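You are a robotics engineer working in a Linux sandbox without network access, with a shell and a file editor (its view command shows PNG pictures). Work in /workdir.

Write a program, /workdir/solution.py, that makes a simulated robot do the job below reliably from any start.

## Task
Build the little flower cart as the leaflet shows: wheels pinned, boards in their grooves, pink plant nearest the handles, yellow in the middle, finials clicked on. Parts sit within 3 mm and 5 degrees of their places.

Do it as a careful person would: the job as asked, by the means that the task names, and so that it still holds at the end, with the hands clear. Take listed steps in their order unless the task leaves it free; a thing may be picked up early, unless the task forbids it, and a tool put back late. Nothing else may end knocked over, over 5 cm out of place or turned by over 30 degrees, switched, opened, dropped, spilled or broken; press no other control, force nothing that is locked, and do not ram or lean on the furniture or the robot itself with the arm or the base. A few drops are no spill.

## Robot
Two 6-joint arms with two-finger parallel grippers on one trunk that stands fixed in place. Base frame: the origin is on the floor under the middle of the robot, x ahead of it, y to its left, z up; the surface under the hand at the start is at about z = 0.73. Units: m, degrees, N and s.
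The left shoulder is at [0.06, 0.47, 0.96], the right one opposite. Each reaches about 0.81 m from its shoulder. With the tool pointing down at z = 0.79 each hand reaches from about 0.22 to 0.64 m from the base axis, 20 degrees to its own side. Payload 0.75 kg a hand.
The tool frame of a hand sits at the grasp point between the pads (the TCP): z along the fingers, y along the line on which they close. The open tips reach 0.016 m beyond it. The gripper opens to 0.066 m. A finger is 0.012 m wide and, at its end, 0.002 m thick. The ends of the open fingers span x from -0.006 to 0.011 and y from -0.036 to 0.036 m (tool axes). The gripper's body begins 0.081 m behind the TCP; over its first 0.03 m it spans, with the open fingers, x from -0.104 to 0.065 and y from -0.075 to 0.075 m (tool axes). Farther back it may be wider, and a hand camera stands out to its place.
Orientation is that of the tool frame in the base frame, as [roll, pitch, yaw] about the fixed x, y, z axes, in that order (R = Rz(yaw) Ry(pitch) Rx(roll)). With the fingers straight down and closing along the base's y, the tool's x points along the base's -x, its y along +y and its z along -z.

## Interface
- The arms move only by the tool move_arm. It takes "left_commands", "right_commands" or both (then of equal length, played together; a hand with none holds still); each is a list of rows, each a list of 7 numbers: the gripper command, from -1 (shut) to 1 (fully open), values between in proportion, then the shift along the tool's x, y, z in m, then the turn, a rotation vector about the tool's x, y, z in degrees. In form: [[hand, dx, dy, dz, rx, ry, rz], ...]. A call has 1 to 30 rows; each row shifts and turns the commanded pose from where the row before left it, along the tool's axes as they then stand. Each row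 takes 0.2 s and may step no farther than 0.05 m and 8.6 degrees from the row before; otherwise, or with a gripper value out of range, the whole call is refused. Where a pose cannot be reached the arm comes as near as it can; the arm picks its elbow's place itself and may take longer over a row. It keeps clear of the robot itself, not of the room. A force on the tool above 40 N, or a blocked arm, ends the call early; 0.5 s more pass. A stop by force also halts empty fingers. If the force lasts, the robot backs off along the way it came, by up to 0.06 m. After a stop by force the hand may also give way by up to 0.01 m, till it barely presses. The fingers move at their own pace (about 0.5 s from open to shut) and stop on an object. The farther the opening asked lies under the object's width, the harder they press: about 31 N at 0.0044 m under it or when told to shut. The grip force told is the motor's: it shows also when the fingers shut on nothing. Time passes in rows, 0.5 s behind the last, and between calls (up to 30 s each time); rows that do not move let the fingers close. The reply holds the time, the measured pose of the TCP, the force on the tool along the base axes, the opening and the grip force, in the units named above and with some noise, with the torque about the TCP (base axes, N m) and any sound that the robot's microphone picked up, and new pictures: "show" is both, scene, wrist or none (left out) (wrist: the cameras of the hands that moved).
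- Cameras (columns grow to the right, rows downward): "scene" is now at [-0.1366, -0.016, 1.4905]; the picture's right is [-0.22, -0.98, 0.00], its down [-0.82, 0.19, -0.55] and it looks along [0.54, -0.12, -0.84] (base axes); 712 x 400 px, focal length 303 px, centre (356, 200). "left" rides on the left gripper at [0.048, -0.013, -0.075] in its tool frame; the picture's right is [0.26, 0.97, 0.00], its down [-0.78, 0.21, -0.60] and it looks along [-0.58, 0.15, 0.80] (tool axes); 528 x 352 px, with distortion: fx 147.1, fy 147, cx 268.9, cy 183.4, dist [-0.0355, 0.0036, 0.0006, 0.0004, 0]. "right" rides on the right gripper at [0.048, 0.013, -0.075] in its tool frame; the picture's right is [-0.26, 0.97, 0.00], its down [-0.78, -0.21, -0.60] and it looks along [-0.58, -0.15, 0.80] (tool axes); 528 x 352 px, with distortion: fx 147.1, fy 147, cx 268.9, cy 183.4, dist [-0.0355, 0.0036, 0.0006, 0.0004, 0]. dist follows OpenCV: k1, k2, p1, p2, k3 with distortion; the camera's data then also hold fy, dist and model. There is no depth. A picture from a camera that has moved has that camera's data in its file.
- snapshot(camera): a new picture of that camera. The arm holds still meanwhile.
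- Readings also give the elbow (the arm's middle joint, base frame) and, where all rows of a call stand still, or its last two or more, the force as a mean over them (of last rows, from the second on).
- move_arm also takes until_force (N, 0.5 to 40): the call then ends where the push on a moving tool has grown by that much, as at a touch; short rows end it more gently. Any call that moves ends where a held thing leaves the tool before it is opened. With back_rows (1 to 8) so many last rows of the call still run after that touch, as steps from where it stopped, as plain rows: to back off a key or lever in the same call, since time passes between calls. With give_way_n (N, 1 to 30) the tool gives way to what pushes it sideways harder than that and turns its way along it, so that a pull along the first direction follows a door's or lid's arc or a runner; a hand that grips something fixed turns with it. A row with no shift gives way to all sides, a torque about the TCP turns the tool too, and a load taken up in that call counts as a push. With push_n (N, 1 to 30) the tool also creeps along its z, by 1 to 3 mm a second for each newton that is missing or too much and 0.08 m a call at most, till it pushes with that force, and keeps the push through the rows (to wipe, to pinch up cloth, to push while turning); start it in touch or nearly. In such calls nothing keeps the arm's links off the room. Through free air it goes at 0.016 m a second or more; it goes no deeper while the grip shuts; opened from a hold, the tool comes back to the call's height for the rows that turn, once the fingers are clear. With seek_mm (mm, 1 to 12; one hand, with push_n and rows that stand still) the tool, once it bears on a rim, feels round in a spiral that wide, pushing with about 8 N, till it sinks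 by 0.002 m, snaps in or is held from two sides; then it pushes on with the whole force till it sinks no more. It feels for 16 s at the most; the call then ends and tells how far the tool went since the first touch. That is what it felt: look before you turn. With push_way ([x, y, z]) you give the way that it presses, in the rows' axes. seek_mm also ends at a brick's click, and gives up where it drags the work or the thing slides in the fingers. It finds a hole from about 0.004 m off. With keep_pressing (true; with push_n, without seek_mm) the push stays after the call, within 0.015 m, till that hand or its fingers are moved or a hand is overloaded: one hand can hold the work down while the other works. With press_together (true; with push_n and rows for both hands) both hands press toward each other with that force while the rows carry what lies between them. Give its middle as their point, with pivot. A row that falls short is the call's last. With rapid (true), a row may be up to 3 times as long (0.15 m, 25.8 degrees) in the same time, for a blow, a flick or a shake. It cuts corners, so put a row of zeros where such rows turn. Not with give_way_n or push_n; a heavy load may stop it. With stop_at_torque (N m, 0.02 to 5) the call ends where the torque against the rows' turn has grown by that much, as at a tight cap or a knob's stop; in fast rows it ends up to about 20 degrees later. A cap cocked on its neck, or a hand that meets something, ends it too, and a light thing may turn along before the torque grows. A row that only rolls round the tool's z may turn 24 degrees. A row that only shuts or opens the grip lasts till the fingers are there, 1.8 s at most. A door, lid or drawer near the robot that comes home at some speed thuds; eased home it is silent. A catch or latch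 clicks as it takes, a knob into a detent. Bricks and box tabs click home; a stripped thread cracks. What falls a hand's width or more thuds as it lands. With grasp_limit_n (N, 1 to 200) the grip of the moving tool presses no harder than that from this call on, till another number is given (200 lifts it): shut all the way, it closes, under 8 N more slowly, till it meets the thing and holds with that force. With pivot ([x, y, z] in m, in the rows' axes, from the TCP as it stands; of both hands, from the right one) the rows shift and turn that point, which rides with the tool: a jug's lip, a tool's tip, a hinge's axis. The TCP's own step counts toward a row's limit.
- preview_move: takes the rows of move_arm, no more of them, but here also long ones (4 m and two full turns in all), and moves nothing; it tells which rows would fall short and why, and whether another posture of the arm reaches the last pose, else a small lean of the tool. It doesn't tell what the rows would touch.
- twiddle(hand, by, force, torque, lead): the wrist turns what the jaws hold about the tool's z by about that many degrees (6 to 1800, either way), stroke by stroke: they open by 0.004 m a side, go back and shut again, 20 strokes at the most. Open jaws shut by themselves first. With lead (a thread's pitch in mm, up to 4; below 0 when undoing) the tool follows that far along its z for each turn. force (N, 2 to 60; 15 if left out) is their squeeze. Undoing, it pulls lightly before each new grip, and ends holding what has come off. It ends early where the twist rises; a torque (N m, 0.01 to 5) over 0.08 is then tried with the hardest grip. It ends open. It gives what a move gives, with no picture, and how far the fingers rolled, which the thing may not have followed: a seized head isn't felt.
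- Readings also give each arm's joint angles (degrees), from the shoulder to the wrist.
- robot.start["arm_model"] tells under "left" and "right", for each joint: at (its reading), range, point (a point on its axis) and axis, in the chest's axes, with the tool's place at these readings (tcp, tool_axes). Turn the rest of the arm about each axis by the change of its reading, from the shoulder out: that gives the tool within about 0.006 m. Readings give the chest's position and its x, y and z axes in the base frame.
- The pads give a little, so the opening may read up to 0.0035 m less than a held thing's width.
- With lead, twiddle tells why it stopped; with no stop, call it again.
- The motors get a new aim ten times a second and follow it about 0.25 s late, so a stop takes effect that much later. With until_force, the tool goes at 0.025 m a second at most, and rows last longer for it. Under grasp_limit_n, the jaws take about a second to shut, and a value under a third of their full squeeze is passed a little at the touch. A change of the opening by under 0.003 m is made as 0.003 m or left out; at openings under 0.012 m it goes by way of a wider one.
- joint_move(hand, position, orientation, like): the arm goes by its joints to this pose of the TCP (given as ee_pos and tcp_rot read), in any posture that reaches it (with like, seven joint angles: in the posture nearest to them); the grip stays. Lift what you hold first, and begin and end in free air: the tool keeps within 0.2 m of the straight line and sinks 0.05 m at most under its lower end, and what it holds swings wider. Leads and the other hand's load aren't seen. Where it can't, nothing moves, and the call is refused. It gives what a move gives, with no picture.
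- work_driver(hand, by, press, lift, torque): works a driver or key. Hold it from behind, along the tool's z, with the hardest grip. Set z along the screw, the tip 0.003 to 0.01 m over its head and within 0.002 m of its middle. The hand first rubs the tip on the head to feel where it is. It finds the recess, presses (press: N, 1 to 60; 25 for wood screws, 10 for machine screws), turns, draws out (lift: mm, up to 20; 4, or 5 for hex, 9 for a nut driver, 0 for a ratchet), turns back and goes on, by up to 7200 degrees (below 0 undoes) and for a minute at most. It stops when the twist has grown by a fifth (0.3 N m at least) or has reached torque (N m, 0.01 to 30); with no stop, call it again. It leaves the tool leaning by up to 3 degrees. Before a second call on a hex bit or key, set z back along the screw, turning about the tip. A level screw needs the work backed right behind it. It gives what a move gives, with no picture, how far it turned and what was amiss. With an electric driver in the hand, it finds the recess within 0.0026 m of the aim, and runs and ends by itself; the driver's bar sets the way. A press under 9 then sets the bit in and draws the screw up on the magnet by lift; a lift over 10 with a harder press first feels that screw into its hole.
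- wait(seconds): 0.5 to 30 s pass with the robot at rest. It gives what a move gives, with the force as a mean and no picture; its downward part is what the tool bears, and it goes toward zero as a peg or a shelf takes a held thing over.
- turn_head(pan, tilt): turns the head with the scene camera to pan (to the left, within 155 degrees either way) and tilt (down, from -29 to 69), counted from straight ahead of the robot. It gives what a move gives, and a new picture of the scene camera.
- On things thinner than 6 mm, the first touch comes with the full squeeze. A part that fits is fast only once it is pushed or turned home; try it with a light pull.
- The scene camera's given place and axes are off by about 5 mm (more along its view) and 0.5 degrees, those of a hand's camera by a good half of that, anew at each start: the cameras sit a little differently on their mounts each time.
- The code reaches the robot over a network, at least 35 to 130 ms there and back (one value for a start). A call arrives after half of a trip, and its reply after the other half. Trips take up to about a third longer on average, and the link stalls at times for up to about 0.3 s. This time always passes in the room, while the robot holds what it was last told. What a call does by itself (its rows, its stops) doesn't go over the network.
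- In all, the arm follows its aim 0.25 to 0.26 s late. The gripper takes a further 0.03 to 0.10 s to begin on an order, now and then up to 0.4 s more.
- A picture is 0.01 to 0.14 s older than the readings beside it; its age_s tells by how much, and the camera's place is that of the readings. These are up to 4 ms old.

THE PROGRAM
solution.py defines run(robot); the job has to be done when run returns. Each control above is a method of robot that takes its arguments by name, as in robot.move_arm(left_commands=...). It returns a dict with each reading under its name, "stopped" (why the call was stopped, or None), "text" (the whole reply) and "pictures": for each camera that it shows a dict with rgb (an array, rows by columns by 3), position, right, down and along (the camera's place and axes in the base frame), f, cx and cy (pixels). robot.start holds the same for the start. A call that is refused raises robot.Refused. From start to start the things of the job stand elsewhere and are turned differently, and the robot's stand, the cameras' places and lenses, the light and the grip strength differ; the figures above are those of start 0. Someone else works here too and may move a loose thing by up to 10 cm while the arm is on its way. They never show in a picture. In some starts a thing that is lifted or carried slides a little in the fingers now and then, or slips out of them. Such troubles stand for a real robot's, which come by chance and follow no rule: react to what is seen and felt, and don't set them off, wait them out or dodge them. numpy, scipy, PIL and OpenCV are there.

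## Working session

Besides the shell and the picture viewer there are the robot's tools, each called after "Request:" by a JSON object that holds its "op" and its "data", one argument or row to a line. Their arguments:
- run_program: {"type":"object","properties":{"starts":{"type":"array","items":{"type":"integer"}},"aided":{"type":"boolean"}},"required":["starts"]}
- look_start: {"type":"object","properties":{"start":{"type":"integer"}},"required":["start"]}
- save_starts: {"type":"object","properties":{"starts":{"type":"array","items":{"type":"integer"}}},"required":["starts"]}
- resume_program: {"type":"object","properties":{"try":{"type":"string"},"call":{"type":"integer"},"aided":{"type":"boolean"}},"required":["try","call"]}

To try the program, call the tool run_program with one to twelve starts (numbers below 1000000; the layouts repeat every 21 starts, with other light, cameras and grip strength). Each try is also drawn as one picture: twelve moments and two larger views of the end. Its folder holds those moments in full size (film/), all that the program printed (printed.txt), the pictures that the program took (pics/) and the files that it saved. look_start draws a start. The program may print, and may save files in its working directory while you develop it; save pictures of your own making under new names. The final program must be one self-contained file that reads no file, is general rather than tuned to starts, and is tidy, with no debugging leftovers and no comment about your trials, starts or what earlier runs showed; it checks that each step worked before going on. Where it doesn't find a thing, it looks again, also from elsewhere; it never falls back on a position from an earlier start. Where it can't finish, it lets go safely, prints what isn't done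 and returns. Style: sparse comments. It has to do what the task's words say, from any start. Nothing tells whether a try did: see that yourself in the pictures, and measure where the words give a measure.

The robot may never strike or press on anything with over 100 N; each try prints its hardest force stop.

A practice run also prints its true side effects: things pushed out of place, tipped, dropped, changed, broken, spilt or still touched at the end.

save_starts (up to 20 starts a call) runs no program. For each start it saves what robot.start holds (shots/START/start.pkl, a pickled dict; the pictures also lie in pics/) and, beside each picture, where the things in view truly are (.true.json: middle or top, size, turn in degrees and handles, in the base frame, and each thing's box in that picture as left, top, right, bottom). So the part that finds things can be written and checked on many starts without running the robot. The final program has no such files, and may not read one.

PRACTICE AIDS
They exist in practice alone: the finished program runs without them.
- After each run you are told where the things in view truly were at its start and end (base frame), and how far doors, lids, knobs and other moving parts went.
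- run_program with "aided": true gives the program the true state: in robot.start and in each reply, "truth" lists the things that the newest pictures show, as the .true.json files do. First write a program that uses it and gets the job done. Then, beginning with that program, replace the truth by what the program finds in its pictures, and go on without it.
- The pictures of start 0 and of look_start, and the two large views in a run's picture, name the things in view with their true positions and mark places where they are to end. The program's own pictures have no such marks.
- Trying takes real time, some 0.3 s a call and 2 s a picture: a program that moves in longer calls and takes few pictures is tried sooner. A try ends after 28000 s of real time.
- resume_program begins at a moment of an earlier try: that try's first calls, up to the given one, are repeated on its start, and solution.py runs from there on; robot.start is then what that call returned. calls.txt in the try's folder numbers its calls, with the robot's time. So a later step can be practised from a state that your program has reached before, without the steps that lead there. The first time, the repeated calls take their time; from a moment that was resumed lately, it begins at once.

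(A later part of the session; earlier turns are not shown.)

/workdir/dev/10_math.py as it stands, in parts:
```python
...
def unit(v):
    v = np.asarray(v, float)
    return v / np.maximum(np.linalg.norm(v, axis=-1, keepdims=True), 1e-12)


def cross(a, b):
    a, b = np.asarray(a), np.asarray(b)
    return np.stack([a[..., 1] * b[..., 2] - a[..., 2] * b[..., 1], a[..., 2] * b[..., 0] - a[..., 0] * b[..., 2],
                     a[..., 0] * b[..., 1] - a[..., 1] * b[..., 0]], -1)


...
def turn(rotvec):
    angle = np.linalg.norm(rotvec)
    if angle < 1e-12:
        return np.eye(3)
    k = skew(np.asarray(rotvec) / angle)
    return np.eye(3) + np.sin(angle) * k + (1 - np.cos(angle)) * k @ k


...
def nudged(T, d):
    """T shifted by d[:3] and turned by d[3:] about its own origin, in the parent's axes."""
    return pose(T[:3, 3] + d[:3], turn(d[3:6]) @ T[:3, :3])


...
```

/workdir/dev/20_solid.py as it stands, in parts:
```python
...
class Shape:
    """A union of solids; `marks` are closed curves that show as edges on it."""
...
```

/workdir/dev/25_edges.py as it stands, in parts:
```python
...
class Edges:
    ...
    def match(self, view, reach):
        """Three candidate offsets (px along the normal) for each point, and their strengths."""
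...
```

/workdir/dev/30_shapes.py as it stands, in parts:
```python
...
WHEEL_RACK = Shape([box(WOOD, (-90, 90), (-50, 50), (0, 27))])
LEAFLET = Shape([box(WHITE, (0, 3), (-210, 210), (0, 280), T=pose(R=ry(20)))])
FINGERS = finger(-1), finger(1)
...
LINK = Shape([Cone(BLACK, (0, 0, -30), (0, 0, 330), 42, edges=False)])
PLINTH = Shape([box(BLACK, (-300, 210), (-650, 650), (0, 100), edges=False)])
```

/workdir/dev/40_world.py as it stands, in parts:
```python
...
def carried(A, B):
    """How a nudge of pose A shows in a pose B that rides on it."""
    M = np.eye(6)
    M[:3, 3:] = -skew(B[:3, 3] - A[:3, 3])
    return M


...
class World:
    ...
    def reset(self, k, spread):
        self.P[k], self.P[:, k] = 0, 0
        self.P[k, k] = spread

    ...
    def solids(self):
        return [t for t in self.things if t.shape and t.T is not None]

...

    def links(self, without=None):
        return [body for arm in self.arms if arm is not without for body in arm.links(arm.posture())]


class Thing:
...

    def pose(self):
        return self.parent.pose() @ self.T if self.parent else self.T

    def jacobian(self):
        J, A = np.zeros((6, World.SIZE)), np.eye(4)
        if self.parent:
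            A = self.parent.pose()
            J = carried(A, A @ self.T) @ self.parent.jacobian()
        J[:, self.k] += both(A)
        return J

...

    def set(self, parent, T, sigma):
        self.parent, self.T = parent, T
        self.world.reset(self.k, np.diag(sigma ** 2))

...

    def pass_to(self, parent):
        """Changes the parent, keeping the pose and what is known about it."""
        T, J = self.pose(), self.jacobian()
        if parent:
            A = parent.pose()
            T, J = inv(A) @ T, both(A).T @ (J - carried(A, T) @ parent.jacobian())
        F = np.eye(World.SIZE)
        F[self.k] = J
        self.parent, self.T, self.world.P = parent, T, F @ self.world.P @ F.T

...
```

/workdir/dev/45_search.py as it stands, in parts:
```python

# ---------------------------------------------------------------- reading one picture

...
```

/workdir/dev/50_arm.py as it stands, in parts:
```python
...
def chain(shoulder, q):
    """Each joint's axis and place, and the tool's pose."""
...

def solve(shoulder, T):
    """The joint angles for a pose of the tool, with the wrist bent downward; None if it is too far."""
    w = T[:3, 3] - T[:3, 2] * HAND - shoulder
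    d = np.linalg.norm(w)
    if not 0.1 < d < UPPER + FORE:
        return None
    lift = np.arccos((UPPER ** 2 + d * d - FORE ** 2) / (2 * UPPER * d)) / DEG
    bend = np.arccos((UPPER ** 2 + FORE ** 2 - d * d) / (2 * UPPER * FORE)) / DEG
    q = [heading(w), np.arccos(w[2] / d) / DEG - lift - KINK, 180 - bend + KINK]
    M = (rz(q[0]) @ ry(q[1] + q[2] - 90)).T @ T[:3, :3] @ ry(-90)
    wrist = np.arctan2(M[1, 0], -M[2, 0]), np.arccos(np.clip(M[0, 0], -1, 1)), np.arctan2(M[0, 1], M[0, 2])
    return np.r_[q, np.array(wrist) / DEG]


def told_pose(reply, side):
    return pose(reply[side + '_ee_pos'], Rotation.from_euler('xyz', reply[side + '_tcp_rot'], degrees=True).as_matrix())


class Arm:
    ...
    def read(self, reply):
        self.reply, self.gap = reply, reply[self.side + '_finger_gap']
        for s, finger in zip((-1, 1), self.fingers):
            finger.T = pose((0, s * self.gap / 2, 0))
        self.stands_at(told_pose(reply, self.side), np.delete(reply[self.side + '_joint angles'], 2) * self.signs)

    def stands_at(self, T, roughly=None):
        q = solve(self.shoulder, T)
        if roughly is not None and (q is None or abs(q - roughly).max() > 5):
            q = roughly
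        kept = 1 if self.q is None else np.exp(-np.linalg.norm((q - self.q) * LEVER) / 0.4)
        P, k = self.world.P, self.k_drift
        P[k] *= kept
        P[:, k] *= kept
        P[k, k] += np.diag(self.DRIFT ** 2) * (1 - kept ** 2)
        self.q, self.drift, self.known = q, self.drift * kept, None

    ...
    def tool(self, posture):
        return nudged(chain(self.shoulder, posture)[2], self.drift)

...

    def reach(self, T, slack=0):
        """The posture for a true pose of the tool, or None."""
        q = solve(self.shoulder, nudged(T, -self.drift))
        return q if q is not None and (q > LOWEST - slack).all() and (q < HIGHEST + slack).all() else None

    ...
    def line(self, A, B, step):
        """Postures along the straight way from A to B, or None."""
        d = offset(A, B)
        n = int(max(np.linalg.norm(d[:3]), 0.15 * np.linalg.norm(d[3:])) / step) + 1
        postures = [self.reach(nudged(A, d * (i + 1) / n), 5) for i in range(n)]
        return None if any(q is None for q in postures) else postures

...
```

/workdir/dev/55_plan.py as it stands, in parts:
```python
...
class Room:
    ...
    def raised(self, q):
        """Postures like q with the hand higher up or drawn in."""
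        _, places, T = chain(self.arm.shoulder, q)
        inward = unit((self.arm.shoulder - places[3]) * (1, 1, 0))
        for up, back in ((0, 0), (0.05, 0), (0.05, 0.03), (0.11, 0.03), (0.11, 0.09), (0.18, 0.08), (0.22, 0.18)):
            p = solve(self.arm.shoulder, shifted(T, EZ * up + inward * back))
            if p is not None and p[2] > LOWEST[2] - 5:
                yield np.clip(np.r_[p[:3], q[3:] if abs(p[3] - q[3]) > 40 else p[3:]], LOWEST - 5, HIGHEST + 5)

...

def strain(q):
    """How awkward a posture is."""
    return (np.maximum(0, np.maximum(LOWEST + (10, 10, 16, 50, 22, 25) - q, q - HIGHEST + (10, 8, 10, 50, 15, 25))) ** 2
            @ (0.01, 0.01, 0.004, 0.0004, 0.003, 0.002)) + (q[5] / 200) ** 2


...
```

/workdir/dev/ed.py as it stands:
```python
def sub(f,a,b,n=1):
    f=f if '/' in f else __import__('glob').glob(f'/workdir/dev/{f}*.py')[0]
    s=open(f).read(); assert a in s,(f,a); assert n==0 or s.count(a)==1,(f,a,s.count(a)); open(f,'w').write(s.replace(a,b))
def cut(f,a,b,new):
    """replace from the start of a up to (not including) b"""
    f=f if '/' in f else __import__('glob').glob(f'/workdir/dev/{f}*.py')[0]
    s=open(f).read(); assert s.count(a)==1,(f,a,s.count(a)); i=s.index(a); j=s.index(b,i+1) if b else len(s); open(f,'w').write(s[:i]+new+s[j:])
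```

```bash
cd /workdir; cat > dev/lay.py <<'E'
import re,ast
LAY={}
for l in open('/workdir/layouts.txt'):
    if l.startswith('=='): s=int(l.split()[1]); LAY[s]=[]; continue
    m=re.match(r'\s+(.*?) (\[.*?\]) (\[.*?\]) (\S+) (\S+)',l); LAY[s].append((m[1],ast.literal_eval(m[2]),float(m[4]),float(m[5])))
if __name__=='__main__':
    for s,L in LAY.items():
        f=lambda n:' '.join('%.0f,%.0f/%.0f'%(c[0]*100,c[1]*100,y) if 'plant' not in n else '%.0f,%.0f'%(c[0]*100,c[1]*100) for k,c,y,t in L if n in k)
        print(s,'C',f('chassis'),'|B',f('board rack'),'|W',f('wheel rack'),'|K',f('striped'),'|P',f('plant'),'|F',f('finial'),'|p',f('pin ') or f('linch'))
E
python dev/lay.py; sed -n 1,12p runs/011_start2/calls.txt | cut -c1-200; ls runs/011_start2 runs/011_start2/pics | head -30; cat solution.py | tail -30
```

```text
0 C 44,2/89 |B 47,31/-87 |W 58,-27/-88 |K 62,21/-93 |P 47,-20 36,-24 32,-33 |F 60,48/-61 61,4/159 |p 
1 C 51,3/-90 |B  |W  |K 67,18/-90 |P 36,-10 32,-19 32,-34 |F 39,38/123 |p 
2 C 48,6/-83 |B 42,35/-99 |W 60,-29/-86 |K 67,18/-90 |P 41,-17 23,-23 44,-37 |F  |p 
3 C 36,6/80 |B  |W  |K 59,26/-104 |P 47,-14 44,-22 39,-36 |F 51,49/143 52,-1/106 |p 52,-28/-179 56,-17/-98
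4 C 34,4/-73 |B  |W  |K 60,22/-78 |P 58,3 48,-28 34,-26 |F 58,50/-61 67,38/37 |p 
5 C 52,13/-90 |B  |W  |K 67,28/-90 |P 32,2 34,13 34,-19 |F 76,44/165 |p 42,-12/-10
6 C 43,7/-90 |B  |W  |K 65,18/-87 |P 42,-12 26,-16 37,-38 |F 56,-9/37 |p 
7 C 50,7/-91 |B 38,39/-102 |W 58,-20/-57 |K 67,24/-90 |P 34,2 33,-14 32,-24 |F 44,53/-175 64,39/-147 |p 
8 C 45,6/34 |B  |W  |K 71,17/-90 |P 51,-24 40,-32 52,-36 |F 37,40/101 40,35/92 |p 
9 C 42,10/11 |B  |W 58,-24/-90 |K 67,18/-90 |P 35,-39 30,-23 45,-15 |F 32,28/-113 66,42/133 |p 39,-14/168
10 C 55,4/-92 |B 54,30/-87 |W  |K 72,18/-90 |P 37,-8 49,-30 35,-19 |F 31,11/-128 49,48/101 |p 
11 C 51,3/-89 |B 52,29/-82 |W  |K 67,18/-90 |P 36,3 42,-37 38,-16 |F 34,25/-165 |p 48,-16/-179 62,-26/-87
12 C 52,7/10 |B 49,33/-79 |W 57,-18/-123 |K 73,34/17 |P 50,-33 43,-17 39,-27 |F 30,38/-133 |p 54,-18/-123
13 C 51,3/-93 |B  |W 58,-29/-91 |K 67,18/-90 |P 34,-14 40,-21 39,-30 |F 38,11/-83 |p 48,-22/42
14 C 52,3/-90 |B 49,32/-108 |W  |K 67,18/-90 |P 32,1 34,-12 39,-43 |F 32,9/133 64,52/-143 |p 39,-18/-177
15 C 51,2/-91 |B 50,32/-83 |W  |K 67,18/-90 |P 34,1 33,-9 39,-38 |F 37,43/-96 37,12/-113 |p 52,-26/-84
16 C 36,-7/-80 |B  |W  |K 66,21/-89 |P 39,-45 31,-28 45,-32 |F 48,12/-64 57,17/18 |p 53,-29/-81 69,-23/-158
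17 C 52,3/-90 |B 40,29/-75 |W  |K 67,18/-90 |P 28,-15 47,-17 47,-41 |F 54,28/-127 |p 
18 C 39,0/-96 |B  |W 61,-21/-58 |K 68,39/73 |P 43,-22 48,-37 35,-34 |F 37,19/-161 53,48/-98 |p 
19 C 41,8/33 |B 47,36/-99 |W 57,-26/-93 |K 67,18/-90 |P 34,-25 38,-16 34,-31 |F 72,38/152 |p 
1 2.4 s joint_move
2 4.5 s joint_move
3 5.9 s turn_head
4 7.2 s turn_head
5 8.9 s joint_move
6 9.1 s snapshot
7 10.4 s joint_move
8 10.5 s snapshot
9 12.7 s joint_move
10 14.4 s joint_move
11 14.6 s snapshot
12 15.9 s joint_move
runs/011_start2:
calls.txt
film
film.png
log.pkl
pics
printed.txt
solution.py

runs/011_start2/pics:
000_left.json
000_left.png
000_right.json
000_right.png
000_scene.json
000_scene.png
003_scene.json
003_scene.png
004_scene.json
004_scene.png
006_left.json
006_left.png
008_left.json
008_left.png
012_right.json
012_right.png
014_right.json
014_right.png
        r=s.robot.snapshot(camera=s.side); LOG.append(('snap',s.side,s.last,r)); return r
    def view(s,target,dist,az,tilt,roll=0,lift=0.0,off=0.02):
        z=np.array([np.sin(np.radians(tilt))*np.cos(np.radians(az)),np.sin(np.radians(tilt))*np.sin(np.radians(az)),-np.cos(np.radians(tilt))])
        R=Rz(az)@Ry(-tilt)@DOWN@Rz(roll)
        p=np.array(target)-z*dist-R[:,0]*off
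        q=ik(s.side,p,R,s.q)
        if q is None: print('unreachable',target,az,tilt); return
        if lift:
            for pp,RR in ((s.p,s.R),(p,R)):
                for l in (lift,lift*0.7,lift*0.4,0):
                    qq=ik(s.side,pp+[0,0,l],RR,s.q)
                    if qq is not None: break
                s.goq(qq,quiet=True)
        s.goq(q); s.snap()
def jm(robot,side,p,R):
    q=ik(side,np.array(p,float),R)
    if q is None: print('no ik',p); return
    r=robot.joint_move(hand=side,position=[float(x) for x in p],orientation=[float(x) for x in Rot.from_matrix(R).as_euler('xyz',degrees=True)],like=[float(x) for x in np.insert(q,2,0)])
    LOG.append(('move',side,np.array(p),R,r)); return r
def run(robot):
    LOG.append(('start',robot.start))
    for side,s in (('left',1),('right',-1)): jm(robot,side,(0.3,s*0.55,1.05),DOWN)
    for pan,tilt in ((0,42),(14,48)):
        LOG.append(('head',robot.turn_head(pan=pan,tilt=tilt)))
    for side,s in (('left',1),('right',-1)):
        for p,R in (((0.42,s*0.28,0.97),Rz(-s*25)@DOWN),((0.36,s*0.08,0.97),Rz(-s*70)@DOWN)):
            r=jm(robot,side,p,R)
            LOG.append(('snap',side,r,robot.snapshot(camera=side)))
        jm(robot,side,(0.3,s*0.55,1.05),DOWN)
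    pickle.dump(LOG,open('log.pkl','wb'))
```

```bash
cd /workdir; cat > /tmp/e.py <<'E'
exec(open('/workdir/dev/ed.py').read())
sub('30','LEAFLET = Shape([box(WHITE, (0, 3), (-210, 210), (0, 280), T=pose(R=ry(20)))])','LEAFLET = Shape([box(WHITE, (0, 3), (-210, 210), (0, 297), T=pose(R=ry(26)))])')
sub('30','PLINTH = Shape([box(BLACK, (-300, 210), (-650, 650), (0, 100), edges=False)])','PLINTH = Shape([box(BLACK, (-300, 195), (-650, 650), (0, 65), edges=False)])')
sub('40',"return [t for t in self.things if t.shape and t.T is not None]","return [t for t in self.things if t.shape and t.found()]")
sub('40',"""    def jacobian(self):
        J, A""","""    def found(self):
        return self.T is not None and (not isinstance(self.parent, Thing) or self.parent.found())

    def jacobian(self):
        J, A""")
cut('40',"    def set(self","    def pass_to",'''    def set(self, parent, T, sigma, about=None):
        self.parent, self.T = parent, T
        self.world.reset(self.k, 0)
        self.loosen(sigma, about)

    def loosen(self, sigma, about=None):
        """Adds doubt, in the parent's axes; the turns are about its own origin or another point."""
        M = np.eye(6) if about is None else carried(pose(about), self.T)
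        self.world.P[self.k, self.k] += M @ np.diag(sigma ** 2) @ M.T

''')
cut('50',"def solve(","def told_pose",'''def solve(shoulder, T):
    """The joint angles for poses of the tool, with the wrist bent downward; NaN where it is too far."""
    x, y, z, p = np.moveaxis(T[..., :3, :], -1, 0)
    w = p - z * HAND - shoulder
    d = np.linalg.norm(w, axis=-1)
    d = np.where((d > 0.1) & (d < UPPER + FORE), d, np.nan)
    lean = np.arccos(w[..., 2] / d) - np.arccos((UPPER ** 2 + d * d - FORE ** 2) / (2 * UPPER * d))
    bend = np.arccos((d * d - UPPER ** 2 - FORE ** 2) / (2 * UPPER * FORE))
    side = unit(cross(EZ, w))
    ahead = cross(side, EZ) * np.sin(lean + bend)[..., None] + EZ * np.cos(lean + bend)[..., None]
    zs, zu, za, ya, xa = ((a * b).sum(-1) for a, b in ((z, side), (z, cross(ahead, side)), (z, ahead), (y, ahead), (x, ahead)))
    return np.stack([np.arctan2(w[..., 1], w[..., 0]), lean - KINK * DEG, bend + KINK * DEG,
                     np.arctan2(zs, -zu), np.arccos(np.clip(za, -1, 1)), np.arctan2(ya, -xa)], -1) / DEG


''')
sub('50',"if roughly is not None and (q is None or abs(q - roughly).max() > 5):","if roughly is not None and not abs(q - roughly).max() < 5:")
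cut('50',"    def reach(self","    def links",'''    def postures(self, tools):
        """The postures for true poses of the tool."""
        T = tools.copy()
        T[..., :3, :3], T[..., :3, 3] = turn(-self.drift[3:]) @ T[..., :3, :3], T[..., :3, 3] - self.drift[:3]
        return solve(self.shoulder, T)

    def reach(self, T):
        q = self.postures(T)
        return q if ((q > LOWEST - 5) & (q < HIGHEST + 5)).all() else None

    def strain(self, tools):
        """How awkward poses of the tool are; infinite if out of reach."""
        q = self.postures(tools)
        over = np.maximum(LOWEST + (10, 10, 16, 50, 22, 25) - q, q - HIGHEST + (10, 8, 10, 50, 15, 25))
        cost = np.maximum(0, over) ** 2 @ (0.01, 0.01, 0.004, 0.0004, 0.003, 0.002) + (q[..., 5] / 200) ** 2
        return np.where(((q > LOWEST) & (q < HIGHEST)).all(-1), cost + 3 * (1 + tools[..., 2, 2]), np.inf)

''')
sub('50',"self.reach(nudged(A, d * (i + 1) / n), 5)","self.reach(nudged(A, d * (i + 1) / n))")
sub('50',"def pose(self):\n        if self.known","def pose(self):\n        if self.known")
sub('55',"if p is not None and p[2] > LOWEST[2] - 5:","if p[2] > LOWEST[2] - 5:")
cut('55',"def strain(q)","# ------","")
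E
python /tmp/e.py; cat > /tmp/t.py <<'E'
exec(open('/workdir/dev/lib.py').read())
rng=np.random.default_rng(0); sh=np.array([0.06,0.47,0.96]); e=0
Q=rng.uniform([-100,-40,30,-120,14,-168],[100,60,130,120,118,168],(300,6))
T=np.array([chain(sh,q)[2] for q in Q]); t=time.time(); S=solve(sh,T); print(time.time()-t, np.nanpercentile(abs(S-Q).max(1),[50,90,100]), np.isnan(S).any(1).sum(), solve(sh,T[0]),Q[0])
E
python /tmp/t.py
```

```text
0.0004405975341796875 [2.84217094e-14 9.94759830e-14 2.81383000e+02] 0 [  27.39233746  -13.02132862   34.09735239 -116.03336747   98.58010488
  138.68587397] [  27.39233746  -13.02132862   34.09735239 -116.03336747   98.58010488
  138.68587397]
```

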